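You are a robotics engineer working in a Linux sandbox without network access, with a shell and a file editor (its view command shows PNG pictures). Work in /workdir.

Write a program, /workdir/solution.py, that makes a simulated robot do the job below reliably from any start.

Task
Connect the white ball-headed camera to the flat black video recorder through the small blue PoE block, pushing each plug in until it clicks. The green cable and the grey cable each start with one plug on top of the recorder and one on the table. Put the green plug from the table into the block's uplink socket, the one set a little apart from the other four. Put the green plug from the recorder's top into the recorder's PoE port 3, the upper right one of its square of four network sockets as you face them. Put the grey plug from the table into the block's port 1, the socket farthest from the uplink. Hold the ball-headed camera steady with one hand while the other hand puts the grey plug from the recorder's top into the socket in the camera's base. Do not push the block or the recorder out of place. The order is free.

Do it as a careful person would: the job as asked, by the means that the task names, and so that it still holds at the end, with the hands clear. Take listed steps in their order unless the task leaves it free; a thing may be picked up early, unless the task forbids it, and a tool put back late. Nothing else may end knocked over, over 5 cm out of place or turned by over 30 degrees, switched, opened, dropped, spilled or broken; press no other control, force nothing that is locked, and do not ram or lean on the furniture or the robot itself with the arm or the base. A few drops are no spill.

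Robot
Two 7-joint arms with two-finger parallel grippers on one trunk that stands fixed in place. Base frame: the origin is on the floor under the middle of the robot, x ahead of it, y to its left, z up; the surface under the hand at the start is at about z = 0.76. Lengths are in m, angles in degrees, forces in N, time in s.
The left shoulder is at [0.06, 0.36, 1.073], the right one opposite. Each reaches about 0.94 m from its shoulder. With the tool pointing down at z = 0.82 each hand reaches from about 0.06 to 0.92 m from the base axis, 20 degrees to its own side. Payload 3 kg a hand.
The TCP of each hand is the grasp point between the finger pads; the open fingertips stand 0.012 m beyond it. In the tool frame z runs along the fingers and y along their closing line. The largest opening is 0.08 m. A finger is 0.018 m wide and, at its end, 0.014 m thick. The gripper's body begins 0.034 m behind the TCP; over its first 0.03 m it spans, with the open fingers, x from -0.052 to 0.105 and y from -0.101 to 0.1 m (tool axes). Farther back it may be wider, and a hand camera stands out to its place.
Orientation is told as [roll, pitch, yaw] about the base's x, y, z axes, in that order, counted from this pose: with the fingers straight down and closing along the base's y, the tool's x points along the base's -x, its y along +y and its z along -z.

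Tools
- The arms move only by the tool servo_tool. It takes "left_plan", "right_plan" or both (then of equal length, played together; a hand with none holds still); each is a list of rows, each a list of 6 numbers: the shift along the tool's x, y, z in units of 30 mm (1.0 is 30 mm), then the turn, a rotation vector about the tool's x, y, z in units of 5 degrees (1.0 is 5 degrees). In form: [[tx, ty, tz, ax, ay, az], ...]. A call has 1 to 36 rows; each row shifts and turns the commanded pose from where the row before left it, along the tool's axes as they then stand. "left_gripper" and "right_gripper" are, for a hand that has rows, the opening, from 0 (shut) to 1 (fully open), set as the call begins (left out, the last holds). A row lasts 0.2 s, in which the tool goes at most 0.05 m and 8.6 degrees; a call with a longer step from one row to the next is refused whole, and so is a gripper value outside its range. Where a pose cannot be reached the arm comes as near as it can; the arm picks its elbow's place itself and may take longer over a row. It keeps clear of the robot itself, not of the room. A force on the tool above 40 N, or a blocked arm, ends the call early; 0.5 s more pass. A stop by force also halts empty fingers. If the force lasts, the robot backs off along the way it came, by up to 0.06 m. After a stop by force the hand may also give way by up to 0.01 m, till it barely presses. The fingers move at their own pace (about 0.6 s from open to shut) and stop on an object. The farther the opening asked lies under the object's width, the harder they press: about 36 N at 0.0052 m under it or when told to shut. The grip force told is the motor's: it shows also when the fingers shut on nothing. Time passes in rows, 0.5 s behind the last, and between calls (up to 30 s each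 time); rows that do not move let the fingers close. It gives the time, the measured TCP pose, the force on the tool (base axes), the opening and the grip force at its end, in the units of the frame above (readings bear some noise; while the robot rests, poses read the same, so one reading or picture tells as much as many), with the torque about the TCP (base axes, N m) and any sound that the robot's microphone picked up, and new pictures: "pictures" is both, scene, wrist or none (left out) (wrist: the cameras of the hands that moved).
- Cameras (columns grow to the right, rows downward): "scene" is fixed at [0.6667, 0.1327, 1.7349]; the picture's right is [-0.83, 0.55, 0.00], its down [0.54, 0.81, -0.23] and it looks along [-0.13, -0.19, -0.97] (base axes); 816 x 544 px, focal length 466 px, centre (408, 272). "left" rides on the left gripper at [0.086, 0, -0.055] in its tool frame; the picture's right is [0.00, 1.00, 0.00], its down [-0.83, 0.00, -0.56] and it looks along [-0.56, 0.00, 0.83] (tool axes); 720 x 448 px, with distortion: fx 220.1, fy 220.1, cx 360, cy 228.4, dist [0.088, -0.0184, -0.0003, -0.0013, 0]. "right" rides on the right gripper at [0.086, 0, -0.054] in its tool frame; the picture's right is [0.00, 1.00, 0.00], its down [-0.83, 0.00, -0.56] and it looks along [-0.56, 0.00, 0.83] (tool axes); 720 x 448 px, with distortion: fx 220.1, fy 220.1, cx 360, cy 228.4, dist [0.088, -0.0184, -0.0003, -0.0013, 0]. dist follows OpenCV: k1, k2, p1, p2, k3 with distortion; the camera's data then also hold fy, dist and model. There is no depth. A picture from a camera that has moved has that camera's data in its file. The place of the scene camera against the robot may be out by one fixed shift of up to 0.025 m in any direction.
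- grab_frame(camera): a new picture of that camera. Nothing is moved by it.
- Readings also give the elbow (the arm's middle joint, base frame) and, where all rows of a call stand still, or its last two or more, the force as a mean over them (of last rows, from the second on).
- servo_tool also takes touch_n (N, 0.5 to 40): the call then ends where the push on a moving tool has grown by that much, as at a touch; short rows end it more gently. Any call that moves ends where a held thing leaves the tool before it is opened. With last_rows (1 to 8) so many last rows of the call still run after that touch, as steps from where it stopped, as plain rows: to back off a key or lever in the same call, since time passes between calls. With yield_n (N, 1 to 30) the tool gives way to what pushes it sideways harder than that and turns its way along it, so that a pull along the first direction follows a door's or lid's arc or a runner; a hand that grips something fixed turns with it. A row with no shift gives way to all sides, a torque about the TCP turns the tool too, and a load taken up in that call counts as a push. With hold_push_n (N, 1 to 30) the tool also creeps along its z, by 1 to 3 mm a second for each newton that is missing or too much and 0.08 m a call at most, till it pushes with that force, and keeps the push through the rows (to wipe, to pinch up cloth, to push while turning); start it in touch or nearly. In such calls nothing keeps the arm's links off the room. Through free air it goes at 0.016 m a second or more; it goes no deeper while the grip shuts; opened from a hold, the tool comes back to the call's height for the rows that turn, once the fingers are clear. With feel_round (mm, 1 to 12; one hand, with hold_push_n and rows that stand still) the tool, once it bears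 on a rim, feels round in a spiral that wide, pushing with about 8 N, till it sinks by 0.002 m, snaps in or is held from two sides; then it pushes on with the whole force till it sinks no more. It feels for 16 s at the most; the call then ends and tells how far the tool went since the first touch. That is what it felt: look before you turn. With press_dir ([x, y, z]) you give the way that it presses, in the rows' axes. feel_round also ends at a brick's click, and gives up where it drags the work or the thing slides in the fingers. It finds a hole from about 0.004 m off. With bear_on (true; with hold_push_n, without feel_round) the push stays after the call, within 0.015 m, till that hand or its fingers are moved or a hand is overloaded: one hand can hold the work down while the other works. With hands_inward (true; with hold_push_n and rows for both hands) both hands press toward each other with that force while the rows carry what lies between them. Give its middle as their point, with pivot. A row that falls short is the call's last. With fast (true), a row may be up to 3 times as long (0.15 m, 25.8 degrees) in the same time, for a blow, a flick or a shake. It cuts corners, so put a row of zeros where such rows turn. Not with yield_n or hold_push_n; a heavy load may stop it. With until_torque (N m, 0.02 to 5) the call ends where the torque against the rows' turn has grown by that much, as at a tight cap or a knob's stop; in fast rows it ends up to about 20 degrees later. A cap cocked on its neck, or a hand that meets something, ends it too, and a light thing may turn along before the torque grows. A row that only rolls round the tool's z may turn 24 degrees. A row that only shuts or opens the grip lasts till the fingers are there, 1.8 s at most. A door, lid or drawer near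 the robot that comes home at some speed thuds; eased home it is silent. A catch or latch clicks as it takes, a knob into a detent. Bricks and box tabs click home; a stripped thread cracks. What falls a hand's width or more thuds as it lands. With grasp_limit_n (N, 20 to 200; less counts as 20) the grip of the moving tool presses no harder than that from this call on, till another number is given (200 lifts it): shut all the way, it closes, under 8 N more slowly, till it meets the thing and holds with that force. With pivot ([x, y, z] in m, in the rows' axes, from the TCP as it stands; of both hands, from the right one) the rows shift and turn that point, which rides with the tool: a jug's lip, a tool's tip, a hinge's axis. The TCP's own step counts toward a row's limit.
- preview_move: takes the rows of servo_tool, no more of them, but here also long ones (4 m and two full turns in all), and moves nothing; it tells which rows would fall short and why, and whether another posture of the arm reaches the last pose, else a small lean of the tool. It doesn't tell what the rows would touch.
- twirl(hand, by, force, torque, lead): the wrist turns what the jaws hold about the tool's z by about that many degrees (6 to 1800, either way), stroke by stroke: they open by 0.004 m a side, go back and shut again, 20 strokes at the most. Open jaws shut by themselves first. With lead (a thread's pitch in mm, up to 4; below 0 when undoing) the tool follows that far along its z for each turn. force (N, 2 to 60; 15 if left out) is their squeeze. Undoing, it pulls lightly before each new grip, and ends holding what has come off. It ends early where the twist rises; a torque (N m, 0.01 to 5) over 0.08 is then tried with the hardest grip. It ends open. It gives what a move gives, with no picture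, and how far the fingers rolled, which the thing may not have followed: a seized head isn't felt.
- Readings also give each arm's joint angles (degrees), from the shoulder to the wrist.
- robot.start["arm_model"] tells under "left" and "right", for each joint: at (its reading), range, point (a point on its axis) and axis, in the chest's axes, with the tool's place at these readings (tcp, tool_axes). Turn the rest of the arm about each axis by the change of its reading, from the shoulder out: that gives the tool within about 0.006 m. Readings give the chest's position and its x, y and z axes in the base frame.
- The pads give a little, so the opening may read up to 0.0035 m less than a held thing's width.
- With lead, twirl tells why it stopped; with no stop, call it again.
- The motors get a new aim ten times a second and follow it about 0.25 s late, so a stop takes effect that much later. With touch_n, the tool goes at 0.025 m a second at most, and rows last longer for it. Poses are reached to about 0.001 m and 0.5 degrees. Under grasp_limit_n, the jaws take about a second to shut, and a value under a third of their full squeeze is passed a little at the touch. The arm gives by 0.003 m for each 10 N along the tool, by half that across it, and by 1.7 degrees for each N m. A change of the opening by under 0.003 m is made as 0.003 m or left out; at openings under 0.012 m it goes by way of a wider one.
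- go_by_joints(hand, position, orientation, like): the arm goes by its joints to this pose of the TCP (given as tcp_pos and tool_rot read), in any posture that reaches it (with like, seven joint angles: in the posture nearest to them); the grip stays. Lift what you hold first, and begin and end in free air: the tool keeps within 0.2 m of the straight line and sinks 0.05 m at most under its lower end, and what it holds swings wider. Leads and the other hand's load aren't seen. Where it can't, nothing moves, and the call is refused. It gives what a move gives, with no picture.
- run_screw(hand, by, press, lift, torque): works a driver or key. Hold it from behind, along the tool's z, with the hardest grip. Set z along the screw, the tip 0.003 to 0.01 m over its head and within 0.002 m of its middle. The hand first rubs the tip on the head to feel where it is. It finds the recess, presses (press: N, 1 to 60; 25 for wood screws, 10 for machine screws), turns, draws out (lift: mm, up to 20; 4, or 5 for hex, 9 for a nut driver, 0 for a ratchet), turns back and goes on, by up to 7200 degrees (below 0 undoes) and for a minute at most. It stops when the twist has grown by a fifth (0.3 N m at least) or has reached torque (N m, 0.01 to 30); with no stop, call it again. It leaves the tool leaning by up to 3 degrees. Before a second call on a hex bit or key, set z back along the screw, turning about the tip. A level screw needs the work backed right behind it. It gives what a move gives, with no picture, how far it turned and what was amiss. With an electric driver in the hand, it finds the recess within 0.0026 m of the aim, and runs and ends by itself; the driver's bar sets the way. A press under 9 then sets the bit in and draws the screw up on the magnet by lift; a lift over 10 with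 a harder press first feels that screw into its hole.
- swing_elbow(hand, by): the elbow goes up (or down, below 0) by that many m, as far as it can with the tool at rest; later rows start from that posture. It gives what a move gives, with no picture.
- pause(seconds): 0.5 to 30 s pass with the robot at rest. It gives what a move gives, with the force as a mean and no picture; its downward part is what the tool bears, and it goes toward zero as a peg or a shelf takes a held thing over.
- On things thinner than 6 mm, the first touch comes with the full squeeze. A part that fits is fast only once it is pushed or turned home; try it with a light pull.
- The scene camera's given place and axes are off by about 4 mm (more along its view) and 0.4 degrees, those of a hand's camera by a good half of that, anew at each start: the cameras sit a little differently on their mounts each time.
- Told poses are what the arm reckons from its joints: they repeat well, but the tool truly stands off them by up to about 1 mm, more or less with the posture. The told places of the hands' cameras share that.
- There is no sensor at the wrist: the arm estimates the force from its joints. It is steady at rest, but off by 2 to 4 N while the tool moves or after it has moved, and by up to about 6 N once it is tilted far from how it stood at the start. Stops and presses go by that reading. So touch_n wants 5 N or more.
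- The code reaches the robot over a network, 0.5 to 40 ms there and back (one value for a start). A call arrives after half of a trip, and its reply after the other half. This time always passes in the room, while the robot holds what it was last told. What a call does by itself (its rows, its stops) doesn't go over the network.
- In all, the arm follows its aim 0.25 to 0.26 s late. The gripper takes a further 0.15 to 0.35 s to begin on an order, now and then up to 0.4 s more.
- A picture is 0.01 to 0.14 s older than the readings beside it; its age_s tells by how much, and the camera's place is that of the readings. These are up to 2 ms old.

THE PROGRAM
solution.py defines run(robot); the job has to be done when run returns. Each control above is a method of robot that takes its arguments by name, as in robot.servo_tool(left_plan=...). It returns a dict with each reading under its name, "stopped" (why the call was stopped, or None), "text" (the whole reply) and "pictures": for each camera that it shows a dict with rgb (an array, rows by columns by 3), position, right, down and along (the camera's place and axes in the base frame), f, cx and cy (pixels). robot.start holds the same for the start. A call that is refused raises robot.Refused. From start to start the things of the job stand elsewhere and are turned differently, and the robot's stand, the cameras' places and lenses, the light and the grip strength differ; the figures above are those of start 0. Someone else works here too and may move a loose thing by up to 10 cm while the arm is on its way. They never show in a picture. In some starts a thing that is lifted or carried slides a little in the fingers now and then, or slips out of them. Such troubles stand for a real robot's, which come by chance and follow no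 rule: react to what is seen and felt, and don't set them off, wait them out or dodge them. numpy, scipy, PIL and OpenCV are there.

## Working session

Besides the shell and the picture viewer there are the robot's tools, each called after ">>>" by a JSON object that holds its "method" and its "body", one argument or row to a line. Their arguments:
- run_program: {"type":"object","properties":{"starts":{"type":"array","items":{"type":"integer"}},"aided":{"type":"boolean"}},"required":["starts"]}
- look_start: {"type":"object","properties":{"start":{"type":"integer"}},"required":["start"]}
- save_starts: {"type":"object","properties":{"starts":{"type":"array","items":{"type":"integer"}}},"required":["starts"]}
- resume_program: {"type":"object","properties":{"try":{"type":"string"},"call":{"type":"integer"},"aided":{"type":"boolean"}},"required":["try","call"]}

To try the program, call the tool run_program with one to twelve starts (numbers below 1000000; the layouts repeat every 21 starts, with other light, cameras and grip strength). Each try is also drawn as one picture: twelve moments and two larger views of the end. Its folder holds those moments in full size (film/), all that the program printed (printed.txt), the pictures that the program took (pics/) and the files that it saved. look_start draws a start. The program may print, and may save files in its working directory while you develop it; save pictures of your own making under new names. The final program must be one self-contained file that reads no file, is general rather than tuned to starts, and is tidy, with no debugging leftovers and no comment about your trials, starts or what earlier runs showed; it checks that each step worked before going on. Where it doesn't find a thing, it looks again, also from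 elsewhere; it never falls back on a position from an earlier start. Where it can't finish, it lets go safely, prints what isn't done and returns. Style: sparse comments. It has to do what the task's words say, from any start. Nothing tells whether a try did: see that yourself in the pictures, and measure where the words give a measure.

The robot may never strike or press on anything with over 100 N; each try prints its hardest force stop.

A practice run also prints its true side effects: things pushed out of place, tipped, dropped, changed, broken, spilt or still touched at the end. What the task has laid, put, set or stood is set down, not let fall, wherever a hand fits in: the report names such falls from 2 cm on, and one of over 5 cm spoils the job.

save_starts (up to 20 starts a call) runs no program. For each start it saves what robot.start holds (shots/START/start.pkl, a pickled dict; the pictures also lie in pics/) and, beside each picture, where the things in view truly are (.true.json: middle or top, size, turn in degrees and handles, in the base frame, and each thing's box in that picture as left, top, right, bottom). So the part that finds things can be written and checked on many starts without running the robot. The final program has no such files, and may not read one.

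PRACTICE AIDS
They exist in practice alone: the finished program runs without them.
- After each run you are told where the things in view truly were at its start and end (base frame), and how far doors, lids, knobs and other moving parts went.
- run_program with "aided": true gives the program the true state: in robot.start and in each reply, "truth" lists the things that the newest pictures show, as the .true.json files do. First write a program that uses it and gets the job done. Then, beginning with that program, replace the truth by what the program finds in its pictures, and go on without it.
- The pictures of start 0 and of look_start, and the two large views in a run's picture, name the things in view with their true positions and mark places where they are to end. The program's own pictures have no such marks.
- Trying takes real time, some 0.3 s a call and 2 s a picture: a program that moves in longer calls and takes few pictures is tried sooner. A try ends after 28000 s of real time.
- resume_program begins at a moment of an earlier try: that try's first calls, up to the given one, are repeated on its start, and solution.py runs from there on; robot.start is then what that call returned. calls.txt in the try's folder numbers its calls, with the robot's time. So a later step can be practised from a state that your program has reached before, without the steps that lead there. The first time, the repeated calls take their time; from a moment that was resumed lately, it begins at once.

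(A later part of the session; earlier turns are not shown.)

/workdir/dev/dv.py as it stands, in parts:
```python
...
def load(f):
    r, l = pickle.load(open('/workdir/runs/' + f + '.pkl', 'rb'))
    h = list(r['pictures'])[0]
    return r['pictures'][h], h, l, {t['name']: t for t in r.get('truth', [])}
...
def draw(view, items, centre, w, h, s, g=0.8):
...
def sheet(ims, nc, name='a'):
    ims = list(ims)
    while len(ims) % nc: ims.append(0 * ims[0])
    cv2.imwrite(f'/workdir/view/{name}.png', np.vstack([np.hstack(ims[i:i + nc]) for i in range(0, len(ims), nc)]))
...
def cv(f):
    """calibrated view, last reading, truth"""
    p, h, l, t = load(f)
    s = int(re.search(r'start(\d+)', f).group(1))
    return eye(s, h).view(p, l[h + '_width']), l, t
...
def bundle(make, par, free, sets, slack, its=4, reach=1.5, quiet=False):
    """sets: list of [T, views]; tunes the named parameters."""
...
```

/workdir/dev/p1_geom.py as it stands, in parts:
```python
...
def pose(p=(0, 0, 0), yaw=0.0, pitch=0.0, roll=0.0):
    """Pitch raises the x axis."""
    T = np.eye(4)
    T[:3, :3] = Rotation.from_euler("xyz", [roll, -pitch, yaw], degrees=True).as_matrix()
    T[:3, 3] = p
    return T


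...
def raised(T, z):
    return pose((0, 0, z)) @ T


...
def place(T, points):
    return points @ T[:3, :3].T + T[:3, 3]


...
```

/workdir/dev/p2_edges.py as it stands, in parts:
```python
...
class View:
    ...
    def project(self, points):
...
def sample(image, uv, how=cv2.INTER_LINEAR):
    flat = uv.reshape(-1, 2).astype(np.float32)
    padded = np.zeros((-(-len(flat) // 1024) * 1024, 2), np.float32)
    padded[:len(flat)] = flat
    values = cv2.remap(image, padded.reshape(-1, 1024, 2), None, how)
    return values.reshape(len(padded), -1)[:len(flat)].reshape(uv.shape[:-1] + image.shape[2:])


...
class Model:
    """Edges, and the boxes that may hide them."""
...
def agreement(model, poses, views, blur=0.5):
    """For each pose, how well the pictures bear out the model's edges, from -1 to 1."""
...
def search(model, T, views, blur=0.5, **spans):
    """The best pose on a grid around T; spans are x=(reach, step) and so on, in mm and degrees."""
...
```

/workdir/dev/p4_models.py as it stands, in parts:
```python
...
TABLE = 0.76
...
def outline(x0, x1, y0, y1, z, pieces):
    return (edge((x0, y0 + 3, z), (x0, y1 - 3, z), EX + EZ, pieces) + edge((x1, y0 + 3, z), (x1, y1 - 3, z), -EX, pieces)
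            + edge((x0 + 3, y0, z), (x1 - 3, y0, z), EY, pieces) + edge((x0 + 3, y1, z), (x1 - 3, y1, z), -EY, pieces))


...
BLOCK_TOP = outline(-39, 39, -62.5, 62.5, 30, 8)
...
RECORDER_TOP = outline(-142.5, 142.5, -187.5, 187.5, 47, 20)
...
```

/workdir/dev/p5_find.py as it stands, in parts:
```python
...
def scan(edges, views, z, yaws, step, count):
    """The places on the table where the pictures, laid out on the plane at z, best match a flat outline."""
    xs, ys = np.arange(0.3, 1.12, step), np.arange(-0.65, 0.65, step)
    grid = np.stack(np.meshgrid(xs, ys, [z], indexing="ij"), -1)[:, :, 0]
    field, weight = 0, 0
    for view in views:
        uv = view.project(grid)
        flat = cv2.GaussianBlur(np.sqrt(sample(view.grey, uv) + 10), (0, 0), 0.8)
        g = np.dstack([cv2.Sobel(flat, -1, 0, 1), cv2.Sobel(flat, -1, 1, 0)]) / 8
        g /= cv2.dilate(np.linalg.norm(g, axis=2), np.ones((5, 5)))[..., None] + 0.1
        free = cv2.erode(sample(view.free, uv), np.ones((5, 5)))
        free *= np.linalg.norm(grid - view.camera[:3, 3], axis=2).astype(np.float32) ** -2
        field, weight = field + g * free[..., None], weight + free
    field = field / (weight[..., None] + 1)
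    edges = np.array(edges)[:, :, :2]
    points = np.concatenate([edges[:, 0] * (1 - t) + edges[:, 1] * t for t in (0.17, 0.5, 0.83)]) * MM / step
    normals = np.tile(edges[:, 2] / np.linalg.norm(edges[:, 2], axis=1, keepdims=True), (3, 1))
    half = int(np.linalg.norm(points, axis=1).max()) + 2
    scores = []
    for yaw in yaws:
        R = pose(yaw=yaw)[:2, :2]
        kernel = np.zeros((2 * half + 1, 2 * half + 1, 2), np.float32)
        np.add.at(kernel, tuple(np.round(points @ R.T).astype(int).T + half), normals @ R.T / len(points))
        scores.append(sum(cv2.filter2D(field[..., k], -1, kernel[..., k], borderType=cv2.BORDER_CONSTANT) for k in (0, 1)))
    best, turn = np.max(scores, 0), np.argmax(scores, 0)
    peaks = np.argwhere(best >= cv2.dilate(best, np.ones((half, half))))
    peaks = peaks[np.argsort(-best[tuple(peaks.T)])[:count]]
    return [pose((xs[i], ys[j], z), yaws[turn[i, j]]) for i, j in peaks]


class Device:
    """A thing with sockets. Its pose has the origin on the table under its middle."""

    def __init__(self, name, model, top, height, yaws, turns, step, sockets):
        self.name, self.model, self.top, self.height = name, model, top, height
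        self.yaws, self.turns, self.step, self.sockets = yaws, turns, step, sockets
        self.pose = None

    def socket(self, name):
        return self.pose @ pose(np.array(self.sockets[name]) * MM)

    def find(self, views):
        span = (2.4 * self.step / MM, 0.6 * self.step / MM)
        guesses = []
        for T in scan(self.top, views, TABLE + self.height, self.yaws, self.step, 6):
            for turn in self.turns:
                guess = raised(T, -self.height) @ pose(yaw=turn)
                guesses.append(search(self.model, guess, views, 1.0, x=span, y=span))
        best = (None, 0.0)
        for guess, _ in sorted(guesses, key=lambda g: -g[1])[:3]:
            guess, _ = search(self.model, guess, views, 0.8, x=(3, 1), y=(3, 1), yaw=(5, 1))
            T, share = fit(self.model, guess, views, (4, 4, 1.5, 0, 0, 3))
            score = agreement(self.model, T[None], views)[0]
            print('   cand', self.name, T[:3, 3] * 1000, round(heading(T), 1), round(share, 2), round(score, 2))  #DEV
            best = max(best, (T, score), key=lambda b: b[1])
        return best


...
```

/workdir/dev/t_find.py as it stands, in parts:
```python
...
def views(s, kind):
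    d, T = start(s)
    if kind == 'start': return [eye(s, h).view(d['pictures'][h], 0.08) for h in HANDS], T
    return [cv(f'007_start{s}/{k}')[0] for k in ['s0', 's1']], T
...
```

```bash
cd /workdir && cat > dev/t_top.py <<'E'
__name__='x'; exec(open('/workdir/dev/t_find.py').read())
par=dict(x0=-142.5,x1=142.5,y0=-187.5,y1=187.5)
make=lambda p: Model(outline(p['x0'],p['x1'],p['y0'],p['y1'],47,20))
sets=[];setb=[]
for s in [0,1,4,8,9,17]:
    vs,T=views(s,'survey'); vs+=views(s,'start')[0]
    g = np.array(T['second green network plug']['centre']); g=np.round(g,2); g[2]=0.76
    sets.append([pose(g+[0.088,-0.452,0],35),vs+[cv(f'007_start{s}/s4')[0]]])
    setb.append([pose(g+[0.1545,0.072,0],0),vs+[cv(f'007_start{s}/s3')[0]]])
par,Ts=bundle(make,par,list(par),sets,(1,1,1,0,0,.3),reach=2.5)
parb=dict(x0=-39,x1=39,y0=-62.5,y1=62.5)
makeb=lambda p: Model(outline(p['x0'],p['x1'],p['y0'],p['y1'],30,8))
parb,Tb=bundle(makeb,parb,list(parb),setb,(1,1,1,0,0,.3),reach=2.5)
ims=[]
for i in [0,3,4]:
    v=sets[i][1][1]; ims.append(draw(v,[(make(par),Ts[i],(0,0,255))],v.project(Ts[i][:3,3]),400,260,2,.6))
    v=sets[i][1][0]; ims.append(draw(v,[(makeb(parb),Tb[i],(0,0,255))],v.project(Tb[i][:3,3]),160,104,5,.6))
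sheet(ims,2)
E
python3 dev/t_top.py
```

```text
{'x0': -142.8, 'x1': 142.42, 'y0': -189.38, 'y1': 187.27}
{'x0': -142.8, 'x1': 142.42, 'y0': -189.45, 'y1': 187.23}
{'x0': -142.8, 'x1': 142.42, 'y0': -189.45, 'y1': 187.23}
{'x0': -142.8, 'x1': 142.42, 'y0': -189.45, 'y1': 187.23}
[[ 0.69 -0.95 -0.91 -0.12 -0.   -0.    0.74]
 [-0.01  1.21 -1.48 -0.01 -0.    0.    0.64]
 [ 0.39  0.16 -0.91 -0.04  0.   -0.    0.86]
 [ 0.17  0.3  -1.51 -0.06 -0.    0.    0.84]
 [-1.19 -0.07 -1.6   0.08 -0.    0.    0.6 ]
 [-0.3  -0.76 -0.54 -0.15  0.   -0.    0.83]]
med [ 0.45  0.05  0.26  0.02 -0.41 -0.49 -0.35 -0.36  0.03  0.08 -0.09 -0.22 -0.22  0.09  0.07 -0.    0.08  0.09  0.07  0.02 -0.08 -0.06 -0.03 -0.03 -0.05 -0.01 -0.03 -0.   -0.01  0.01 -0.    0.04 -0.12
  1.75 -0.56 -0.15  0.41 -0.   -0.08  0.04 -0.03  0.04 -0.   -0.2  -0.07 -0.13  0.06 -0.    0.09  0.03  0.01  0.03 -0.12 -0.01  0.07  0.09  0.09  0.03 -0.06  0.08 -0.3  -0.18 -0.01  0.08 -0.06  0.02
  0.05  0.03  0.03  0.01 -0.03  0.04  0.    0.02 -0.02 -0.01 -0.01 -0.03  0.03  0.01] 
mad [0.45 0.28 0.26 0.23 0.41 0.49 0.35 0.36 0.46 0.32 0.58 0.31 0.45 0.36 0.36 0.32 0.29 0.29 0.44 0.42 0.14 0.15 0.14 0.12 0.16 0.18 0.13 0.12 0.16 0.17 0.11 0.17 0.22 1.75 0.62 0.45 0.94 0.27 0.3
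 0.25 0.44 0.37 0.26 0.29 0.31 0.22 0.24 0.28 0.21 0.2  0.24 0.18 0.35 0.4  0.36 0.42 0.44 0.29 0.31 0.31 0.69 0.68 0.53 0.15 0.15 0.19 0.15 0.19 0.14 0.14 0.16 0.2  0.12 0.13 0.14 0.17 0.13 0.15
 0.1  0.16] 
w [0.28 0.26 0.29 0.24 0.13 0.23 0.21 0.14 0.35 0.53 0.37 0.23 0.4  0.47 0.57 0.59 0.53 0.57 0.59 0.57 0.53 0.57 0.57 0.58 0.59 0.6  0.6  0.61 0.76 0.78 0.78 0.78 0.68 0.39 0.53 0.62 0.69 0.74 0.65
 0.63 0.22 0.22 0.25 0.28 0.21 0.14 0.26 0.25 0.28 0.37 0.41 0.46 0.5  0.34 0.37 0.37 0.42 0.5  0.58 0.52 0.62 0.28 0.54 0.64 0.78 0.69 0.67 0.88 0.85 0.84 0.77 0.78 0.76 0.75 0.72 0.68 0.69 0.56
 0.61 0.56]
{'x0': -41.29, 'x1': 37.78, 'y0': -62.98, 'y1': 63.22}
{'x0': -41.37, 'x1': 37.75, 'y0': -63.0, 'y1': 63.26}
{'x0': -41.36, 'x1': 37.77, 'y0': -63.01, 'y1': 63.28}
{'x0': -41.35, 'x1': 37.78, 'y0': -63.01, 'y1': 63.28}
[[-0.05  0.48  1.93  0.04 -0.   -0.    0.65]
 [-3.1  -0.8   0.61 -0.2  -0.    0.    0.84]
 [ 0.71  0.98 -0.3  -0.15  0.    0.    1.  ]
 [-0.3   0.92 -0.62 -0.05  0.    0.    0.85]
 [-4.86 -0.7   1.55 -0.05 -0.    0.    0.64]
 [ 1.32 -0.56 -0.55 -0.06 -0.    0.    1.  ]]
med [ 0.07  0.06  0.12  0.02  0.02  0.04  0.09  0.09  0.   -0.01  0.02  0.02 -0.06 -0.    0.02 -0.04  0.04  0.05  0.05  0.06  0.   -0.05 -0.01  0.01 -0.05 -0.1  -0.11 -0.11 -0.15 -0.1  -0.08 -0.08] 
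mad [0.26 0.24 0.2  0.19 0.23 0.31 0.32 0.36 0.21 0.24 0.16 0.18 0.17 0.21 0.18 0.15 0.15 0.12 0.18 0.17 0.14 0.16 0.16 0.15 0.2  0.17 0.22 0.2  0.22 0.18 0.2  0.18] 
w [0.79 0.94 0.93 0.94 0.93 0.93 0.91 0.9  0.69 0.76 0.79 0.79 0.81 0.81 0.85 0.85 0.4  0.42 0.41 0.43 0.48 0.49 0.47 0.4  0.56 0.6  0.58 0.59 0.56 0.56 0.56 0.54]
```

View /workdir/view/a.png

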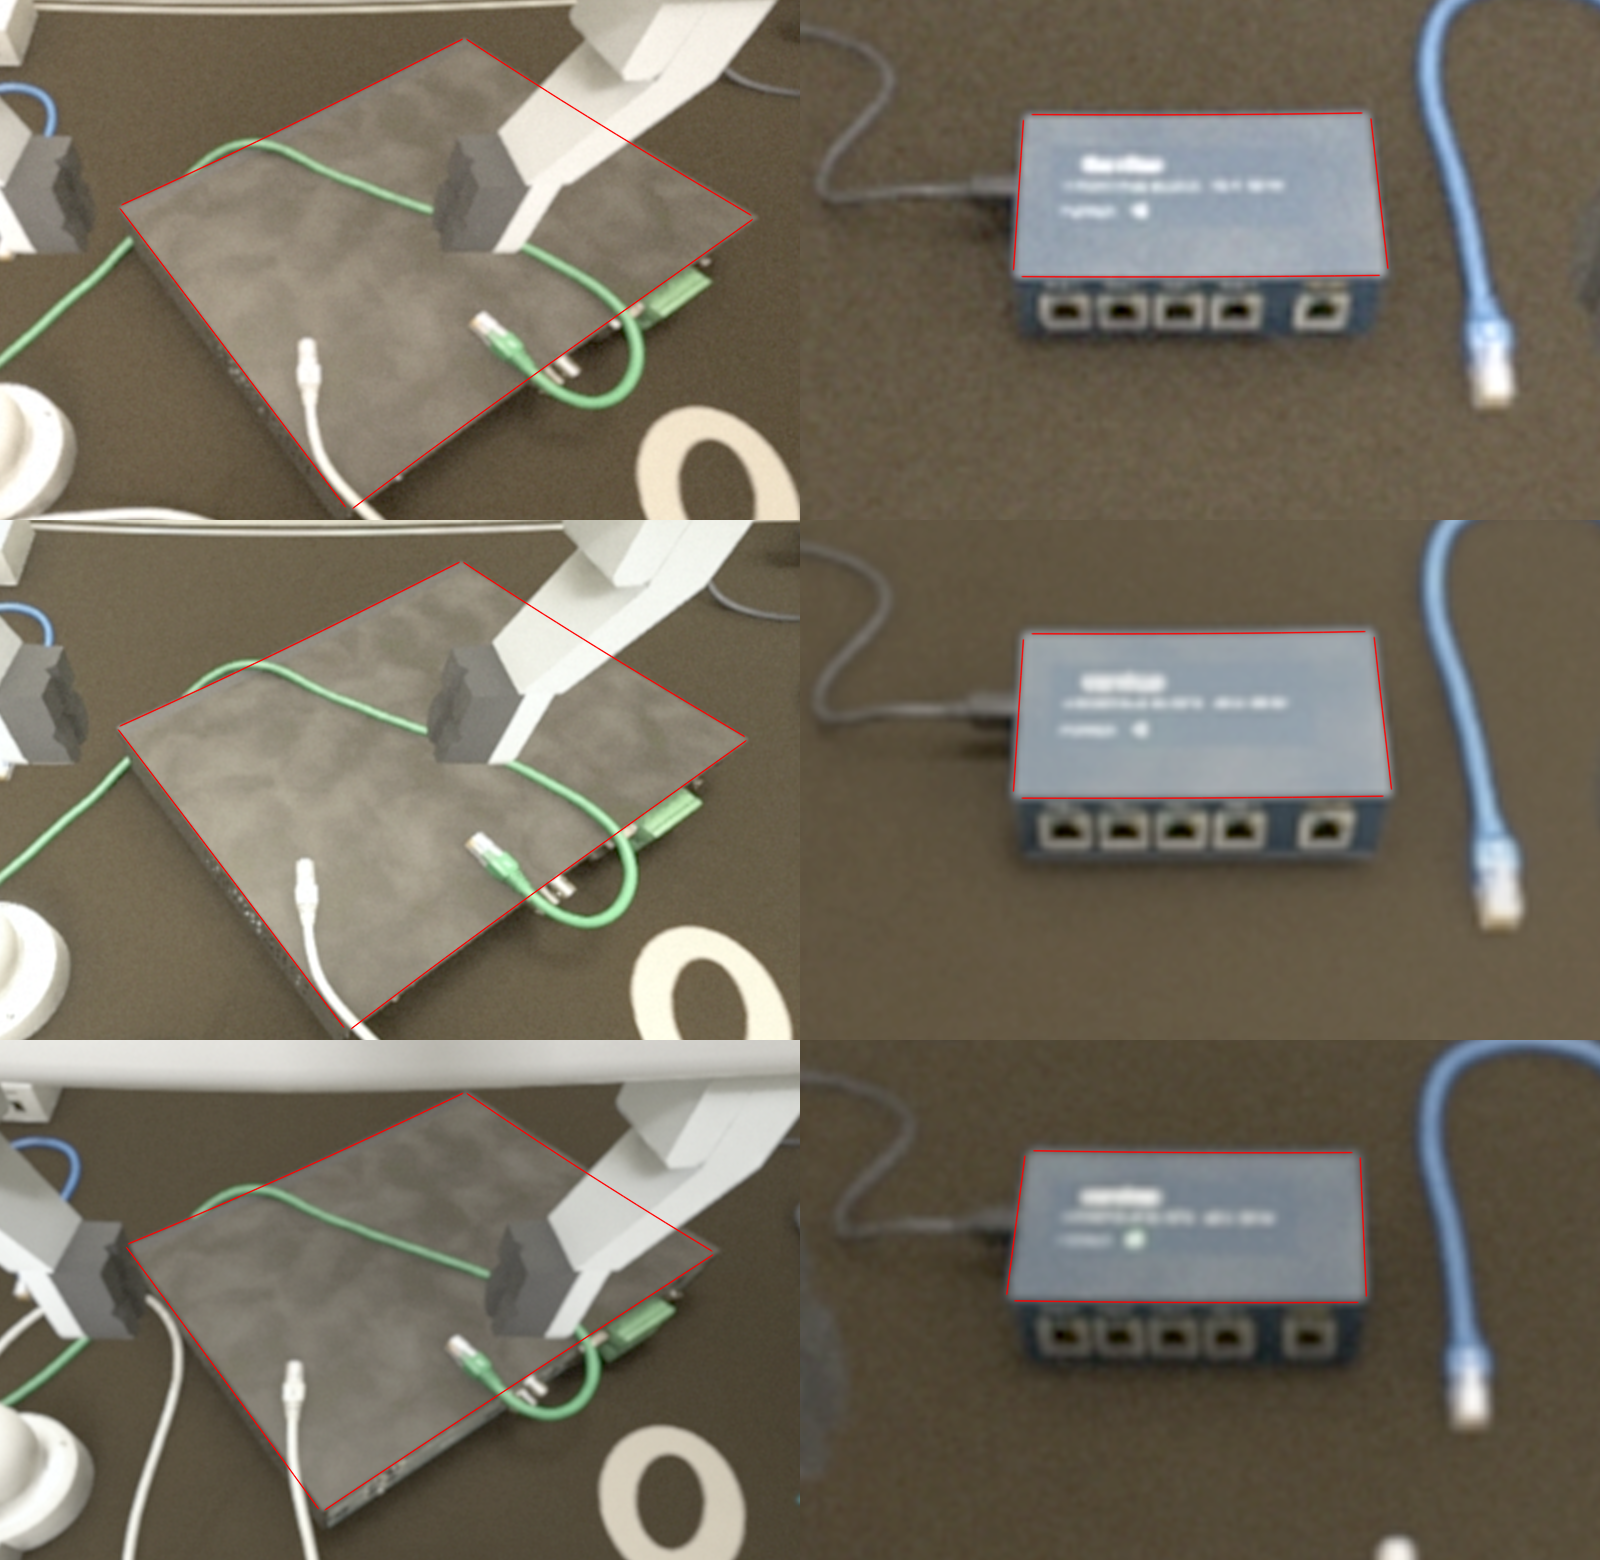

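```bash
cd /workdir && python3 - <<'E'
s=open('dev/p5_find.py').read()
s=s[:s.index('class Device:')]
s=s.replace("np.arange(-0.65, 0.65, step)","np.arange(-0.62, 0.62, step)")
s+='''def tint(points, views):
    """The typical colour at these points, with the gripper's white body as (1, 1, 1)."""
    seen = []
    for view in views:
        uv = view.project(points)
        white = np.median(view.rgb[-8:, 300:420], (0, 1)) + 1
        seen.append((sample(view.rgb, uv) / white)[sample(view.free, uv) > 0.99])
    seen = np.concatenate(seen)
    return np.median(seen, 0) + 0.01 if len(seen) > 3 else np.zeros(3)


def is_green(c):
    return c[1] > 1.15 * max(c[0], c[2])


def is_blue(c):
    return c[2] > 1.12 * c[0]


def is_pale(c):
    return c.min() > max(0.7 * c.max(), 0.3)


def is_dark(c):
    return 0.62 * c.max() < c.min() < 0.65


E
'''.rstrip('E\n')+'\n\n\n'
open('dev/p5_find.py','w').write(s)
s=open('dev/p4_models.py').read()
s=s.replace("outline(-39, 39, -62.5, 62.5, 30, 8)","outline(-40, 39, -63, 63, 30, 8)")
open('dev/p4_models.py','w').write(s)
E
cat > dev/t_find2.py <<'E'
__name__='x'; exec(open('/workdir/dev/t_find.py').read())
def spots(x,y,z): return np.array(list(itertools.product(np.linspace(-x,x,5),np.linspace(-y,y,5),[z])))*MM
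for s, kind in [(s, 'survey') for s in (0, 1, 4, 8, 9,17)] + [(s, 'start') for s in range(21)]:
    vs, T = views(s, kind); t0 = time.time()
    g = np.array(T['second green network plug']['centre'])
    out=[]
    for top,h,yaws,step,p,sp in [(BLOCK_TOP,.03,np.arange(-90,90,4),.003,g + [0.1545, 0.072, 0],spots(30,50,30)),(RECORDER_TOP,.047,np.arange(-90,90,2),.005,g + [0.09, -0.452, 0],spots(120,160,47))]:
        m=Model(top); good=[];bad=[]
        for G in scan(top,vs,TABLE+h,yaws,step,4):
            G,_=search(m,raised(G,-h),vs,1.0,x=(step*3/MM,step/2/MM),y=(step*2/MM,step/2/MM),yaw=(2,1))
            F,sh=fit(m,G,vs,(4,4,1,0,0,2)); sc=agreement(m,F[None],vs,1.0)[0]; c=tint(place(F,sp),vs)
            (good if np.linalg.norm(F[:2,3]-p[:2])<.02 else bad).append((round(sc,2),round(sh,2),np.round(c,2).tolist(),np.round((F[:2,3]-p[:2])/MM).tolist()))
        out.append(f'{max(good) if good else None} X {max(bad)[:3] if bad else None}'.replace('np.float64',''))
    print(s,kind,' | '.join(out).replace(', ',','))
E
python3 dev/t_find2.py
```

```text
  File "<stdin>", line 4
    s+='''def tint(points, views):
       ^
SyntaxError: unterminated triple-quoted string literal (detected at line 30)
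bash: syntax error near unexpected token `('
bash: `        out.append(f'{max(good) if good else None} X {max(bad)[:3] if bad else None}'.replace('np.float64',''))'
```

```bash
cd /workdir && python3 - <<'EOF'
s=open('dev/p5_find.py').read()
s=s[:s.index('class Device:')]
s=s.replace("np.arange(-0.65, 0.65, step)","np.arange(-0.62, 0.62, step)")
s+='''def tint(points, views):
    """The typical colour at these points, with the gripper's white body as (1, 1, 1)."""
    seen = []
    for view in views:
        uv = view.project(points)
        white = np.median(view.rgb[-8:, 300:420], (0, 1)) + 1
        seen.append((sample(view.rgb, uv) / white)[sample(view.free, uv) > 0.99])
    seen = np.concatenate(seen)
    return np.median(seen, 0) + 0.01 if len(seen) > 3 else np.zeros(3)


'''
open('dev/p5_find.py','w').write(s)
s=open('dev/p4_models.py').read()
s=s.replace("outline(-39, 39, -62.5, 62.5, 30, 8)","outline(-40, 39, -63, 63, 30, 8)")
open('dev/p4_models.py','w').write(s)
EOF
cat > dev/t_find2.py <<'EOF'
__name__='x'; exec(open('/workdir/dev/t_find.py').read())
def spots(x,y,z): return np.array(list(itertools.product(np.linspace(-x,x,5),np.linspace(-y,y,5),[z])))*MM
for s, kind in [(s, 'survey') for s in (0, 1, 4, 8, 9,17)] + [(s, 'start') for s in range(21)]:
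    vs, T = views(s, kind); t0 = time.time()
    g = np.array(T['second green network plug']['centre'])
    out=[]
    for top,h,yaws,step,p,sp in [(BLOCK_TOP,.03,np.arange(-90,90,4),.003,g + [0.1545, 0.072, 0],spots(30,50,30)),(RECORDER_TOP,.047,np.arange(-90,90,2),.005,g + [0.09, -0.452, 0],spots(120,160,47))]:
        m=Model(top); good=[];bad=[]
        for G in scan(top,vs,TABLE+h,yaws,step,4):
            G,_=search(m,raised(G,-h),vs,1.0,x=(step*3/MM,step/2/MM),y=(step*2/MM,step/2/MM),yaw=(2,1))
            F,sh=fit(m,G,vs,(4,4,1,0,0,2)); sc=agreement(m,F[None],vs,1.0)[0]; c=tint(place(F,sp),vs)
            (good if np.linalg.norm(F[:2,3]-p[:2])<.02 else bad).append((round(float(sc),2),round(float(sh),2),np.round(c.astype(float),2).tolist(),np.round((F[:2,3]-p[:2])/MM).tolist()))
        out.append(f'{max(good) if good else None} X {max(bad)[:3] if bad else None}')
    print(s,kind,' | '.join(out).replace(', ',','))
EOF
python3 dev/t_find2.py
```

```text
0 survey (0.84,0.65,[0.53,0.64,0.78],[3.0,-0.0]) X (0.58,0.66,[1.2,1.11,1.12]) | (0.63,0.62,[0.42,0.39,0.34],[-2.0,-1.0]) X (0.46,0.57,[0.89,0.82,0.68])
1 survey (0.85,0.97,[0.43,0.5,0.6],[-4.0,-1.0]) X (0.55,0.66,[0.86,0.83,0.69]) | (0.59,0.68,[0.35,0.32,0.27],[-4.0,0.0]) X (0.46,0.61,[0.79,0.75,0.65])
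4 survey (0.84,1.0,[0.46,0.55,0.66],[-1.0,1.0]) X (0.51,0.66,[0.97,0.97,0.99]) | (0.6,0.91,[0.36,0.34,0.3],[-2.0,0.0]) X (0.22,0.26,[0.21,0.17,0.12])
8 survey (0.87,1.0,[0.61,0.73,0.89],[-1.0,1.0]) X (0.53,0.62,[0.98,0.97,0.95]) | (0.68,0.88,[0.52,0.48,0.42],[-2.0,-0.0]) X (0.46,0.53,[0.94,0.92,0.79])
9 survey (0.61,0.58,[0.52,0.63,0.78],[-3.0,-1.0]) X (0.56,0.58,[1.22,1.24,1.29]) | (0.54,0.78,[0.41,0.39,0.34],[-1.0,-2.0]) X (0.22,0.22,[0.26,0.22,0.16])
17 survey (0.86,1.0,[0.37,0.42,0.5],[-0.0,-1.0]) X (0.53,0.53,[0.85,0.87,0.85]) | (0.54,0.6,[0.32,0.3,0.26],[-5.0,-2.0]) X (0.4,0.55,[0.53,0.52,0.44])
0 start (0.85,0.98,[0.7,0.84,1.06],[1.0,-0.0]) X (0.73,0.62,[1.33,1.39,1.5]) | (0.66,0.75,[0.54,0.51,0.47],[-1.0,-1.0]) X (0.45,0.57,[1.01,0.94,0.86])
1 start (0.86,1.0,[0.58,0.67,0.8],[-6.0,-1.0]) X (0.58,0.78,[1.23,1.24,1.3]) | (0.47,0.74,[0.46,0.43,0.39],[-6.0,0.0]) X (0.34,0.24,[0.3,0.26,0.19])
2 start (0.83,1.0,[0.47,0.56,0.69],[-2.0,-2.0]) X (0.38,0.28,[0.58,0.54,0.47]) | (0.49,0.47,[0.41,0.39,0.35],[-11.0,-6.0]) X (0.24,0.33,[0.23,0.2,0.13])
3 start (0.84,1.0,[0.62,0.74,0.91],[-6.0,-2.0]) X (0.57,0.61,[1.49,1.45,1.54]) | (0.56,0.7,[0.49,0.46,0.42],[-2.0,1.0]) X (0.22,0.21,[0.31,0.27,0.18])
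4 start (0.82,1.0,[0.6,0.7,0.9],[-2.0,1.0]) X (0.52,0.66,[1.2,1.03,0.94]) | (0.59,0.86,[0.5,0.47,0.43],[-2.0,-0.0]) X (0.23,0.21,[0.45,0.44,0.39])
5 start (0.84,1.0,[0.73,0.9,1.17],[-5.0,-1.0]) X (0.64,0.75,[1.47,1.51,1.61]) | (0.58,0.74,[0.61,0.59,0.55],[-5.0,-1.0]) X (0.24,0.24,[0.34,0.3,0.22])
6 start (0.83,1.0,[0.53,0.66,0.83],[2.0,-0.0]) X (0.62,0.44,[1.39,1.4,1.48]) | (0.52,0.77,[0.47,0.45,0.41],[-1.0,-1.0]) X (0.25,0.29,[0.26,0.22,0.15])
7 start (0.83,0.88,[0.59,0.73,0.93],[-3.0,-1.0]) X (0.38,0.16,[0.67,0.63,0.54]) | (0.54,0.83,[0.51,0.48,0.44],[-2.0,-0.0]) X (0.25,0.34,[0.27,0.24,0.16])
8 start (0.87,1.0,[0.75,0.89,1.11],[-2.0,1.0]) X (0.71,0.94,[1.36,1.45,1.58]) | (0.67,0.86,[0.62,0.59,0.54],[-2.0,-0.0]) X (0.21,0.2,[0.37,0.32,0.24])
9 start (0.83,0.98,[0.64,0.76,0.95],[-2.0,-1.0]) X (0.59,0.44,[1.48,1.49,1.59]) | (0.49,0.75,[0.51,0.48,0.45],[-3.0,-1.0]) X (0.23,0.17,[0.49,0.48,0.45])
10 start (0.84,1.0,[0.47,0.56,0.71],[-1.0,-0.0]) X (0.5,0.66,[0.73,0.73,0.72]) | (0.57,0.77,[0.44,0.42,0.38],[-3.0,-0.0]) X (0.28,0.29,[0.24,0.21,0.14])
11 start (0.85,0.88,[0.63,0.77,0.97],[-8.0,-1.0]) X (0.62,0.72,[1.12,1.06,1.01]) | (0.51,0.57,[0.54,0.51,0.47],[-6.0,-0.0]) X (0.24,0.31,[0.35,0.29,0.21])
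12 start (0.74,0.86,[0.65,0.78,0.96],[-11.0,-1.0]) X (0.44,0.22,[1.04,1.0,0.95]) | (0.55,0.79,[0.53,0.51,0.47],[-1.0,0.0]) X (0.2,0.2,[0.5,0.49,0.45])
13 start (0.83,1.0,[0.57,0.67,0.81],[-6.0,-1.0]) X (0.47,0.62,[1.18,1.2,1.22]) | (0.46,0.75,[0.45,0.44,0.4],[-5.0,-0.0]) X (0.22,0.27,[0.25,0.22,0.17])
14 start (0.85,0.89,[0.57,0.72,0.92],[0.0,-1.0]) X (0.55,0.47,[1.41,1.42,1.46]) | (0.57,0.76,[0.49,0.49,0.44],[-2.0,-1.0]) X (0.23,0.28,[0.3,0.27,0.2])
15 start (0.81,0.9,[0.63,0.75,0.91],[-6.0,-0.0]) X (0.43,0.34,[0.53,0.52,0.49]) | (0.52,0.65,[0.49,0.46,0.43],[-2.0,0.0]) X (0.21,0.17,[0.45,0.43,0.4])
16 start (0.87,1.0,[0.65,0.82,1.07],[0.0,0.0]) X (0.52,0.44,[0.95,0.98,1.08]) | (0.63,0.95,[0.56,0.53,0.51],[-2.0,-1.0]) X (0.47,0.62,[0.5,0.47,0.56])
17 start (0.87,1.0,[0.47,0.54,0.66],[-0.0,-1.0]) X (0.56,0.47,[1.13,1.14,1.19]) | (0.51,0.88,[0.42,0.4,0.35],[-2.0,-1.0]) X (0.28,0.31,[0.25,0.22,0.16])
18 start (0.85,1.0,[0.48,0.56,0.67],[-2.0,0.0]) X (0.54,0.38,[1.11,1.12,1.14]) | (0.53,0.92,[0.42,0.4,0.35],[-1.0,1.0]) X (0.24,0.24,[0.23,0.2,0.15])
19 start (0.86,1.0,[0.58,0.67,0.8],[-2.0,-1.0]) X (0.64,0.72,[1.22,1.23,1.27]) | (0.56,0.83,[0.47,0.44,0.39],[-3.0,-1.0]) X (0.24,0.24,[0.29,0.25,0.18])
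20 start (0.87,1.0,[0.6,0.73,0.91],[-1.0,-0.0]) X (0.55,0.5,[1.17,0.92,0.83]) | (0.62,0.83,[0.53,0.51,0.47],[-2.0,-1.0]) X (0.33,0.47,[0.86,0.81,0.71])
```

```bash
cd /workdir && ls runs/007_start17/pics | head -8; ls runs/007_start17/pics | wc -l; cat runs/007_start17/pics/$(ls runs/007_start17/pics | grep json | sed -n 5p); head -12 runs/007_start17/calls.txt | cut -c1-200; du -sh runs/007_start17/pics runs; df -h /workdir | tail -1; grep -E "^(22|25|28|31) " runs/005_start4/printed.txt | cut -c1-700; tail -22 runs/005_start4/printed.txt | cut -c1-300; python3 -c "
import pickle
r,l=pickle.load(open('runs/007_start17/b7.pkl','rb')); print(r.keys(), l.keys()); p=r['pictures']['left']; print({k:v for k,v in p.items() if k!='rgb'})"
```

```text
000_left.json
000_left.png
000_right.json
000_right.png
000_scene.json
000_scene.png
003_left.json
003_left.png
72
{"position": [0.5431, -0.1987, 1.0662], "right": [0.0, 1.0, -0.0046], "down": [0.8967, 0.002, 0.4425], "along": [0.4425, -0.0042, -0.8967], "f": 220.1, "cx": 360.0, "cy": 228.4, "fy": 220.1, "dist": [0.088, -0.0184, -0.0003, -0.0013, 0], "model": "radial", "age_s": 0.036}1 1.4 s servo_tool
2 2.5 s servo_tool
3 2.5 s grab_frame
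4 2.5 s grab_frame
5 2.5 s grab_frame
6 4.3 s servo_tool
7 4.3 s grab_frame
8 5.4 s servo_tool
9 5.4 s grab_frame
10 6.3 s servo_tool
11 6.3 s grab_frame
12 8.0 s servo_tool
16M	runs/007_start17/pics
373M	runs
/dev/vda        252G  1.9G   80G   3% /
22 every row is in reach ['stopped', 'text', 'every row is in reach', 'pictures']
25 every row is in reach ['stopped', 'text', 'every row is in reach', 'pictures']
28 every row is in reach ['stopped', 'text', 'every row is in reach', 'pictures']
31 every row is in reach ['stopped', 'text', 'every row is in reach', 'pictures']
go right t 53.9 want [ 0.6  -0.09  1.01] got [0.5998, -0.0916, 1.0094] [0.1, -33.7, 90.2] F [-0.1, 1.1, 0.6] w 0.08 None
go left t 57.0 want [0.6 0.1 1. ] got [0.6002, 0.0991, 1.0001] [0.0, 0.0, 90.0] F [-1.5, 0.7, -0.2] w 0.08 None
t: 57.0
left_tcp_pos: [0.6002, 0.0991, 1.0001]
left_tool_rot: [0.0, 0.0, 90.0]
left_force: [-1.5, 0.7, -0.2]
left_moment: [0.11, -0.16, -0.25]
left_width: 0.08
left_grasp_force: 0.1
left_joint angles: [30.5, 13.0, -5.0, 112.5, 1.3, 54.6, 114.9]
left_elbow: [0.1941, 0.289, 1.362]
right_tcp_pos: [0.5998, -0.0915, 1.0094]
right_tool_rot: [0.1, -33.7, 90.2]
right_force: [0.2, 1.1, 0.9]
right_moment: [-0.1, -0.05, 0.1]
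right_width: 0.08
right_grasp_force: 0.1
right_joint angles: [21.7, 9.7, -1.6, 119.7, 45.3, 47.8, -100.6]
right_elbow: [0.1863, -0.3118, 1.3711]
left joints allow a turn about the tool's z of: [330.0, 0.0]
chest position: [-0.0, 0.0, 1.073]
chest axes: [[1.0, 0.0, 0.0], [0.0, 1.0, 0.0], [0.0, 0.0, 1.0]]
dict_keys(['stopped', 'text', 'taken', 'truth', 'pictures']) dict_keys(['stopped', 'text', 't', 'left_tcp_pos', 'left_tool_rot', 'left_force', 'left_moment', 'left_width', 'left_grasp_force', 'left_joint angles', 'left_elbow', 'right_tcp_pos', 'right_tool_rot', 'right_force', 'right_moment', 'right_width', 'right_grasp_force', 'right_joint angles', 'right_elbow', "left joints allow a turn about the tool's z of", 'chest position', 'chest axes', 'truth', 'pictures'])
{'position': array([0.705 , 0.299 , 0.8137]), 'right': array([-2.5e-03,  1.0e+00,  7.0e-04]), 'down': array([0.6534, 0.0011, 0.7571]), 'along': array([ 0.7571,  0.0023, -0.6534]), 'f': 220.1, 'cx': 360.0, 'cy': 228.4, 'fy': 220.1, 'dist': array([ 0.088 , -0.0184, -0.0003, -0.0013,  0.    ]), 'model': 'radial', 'age_s': 0.024}
```

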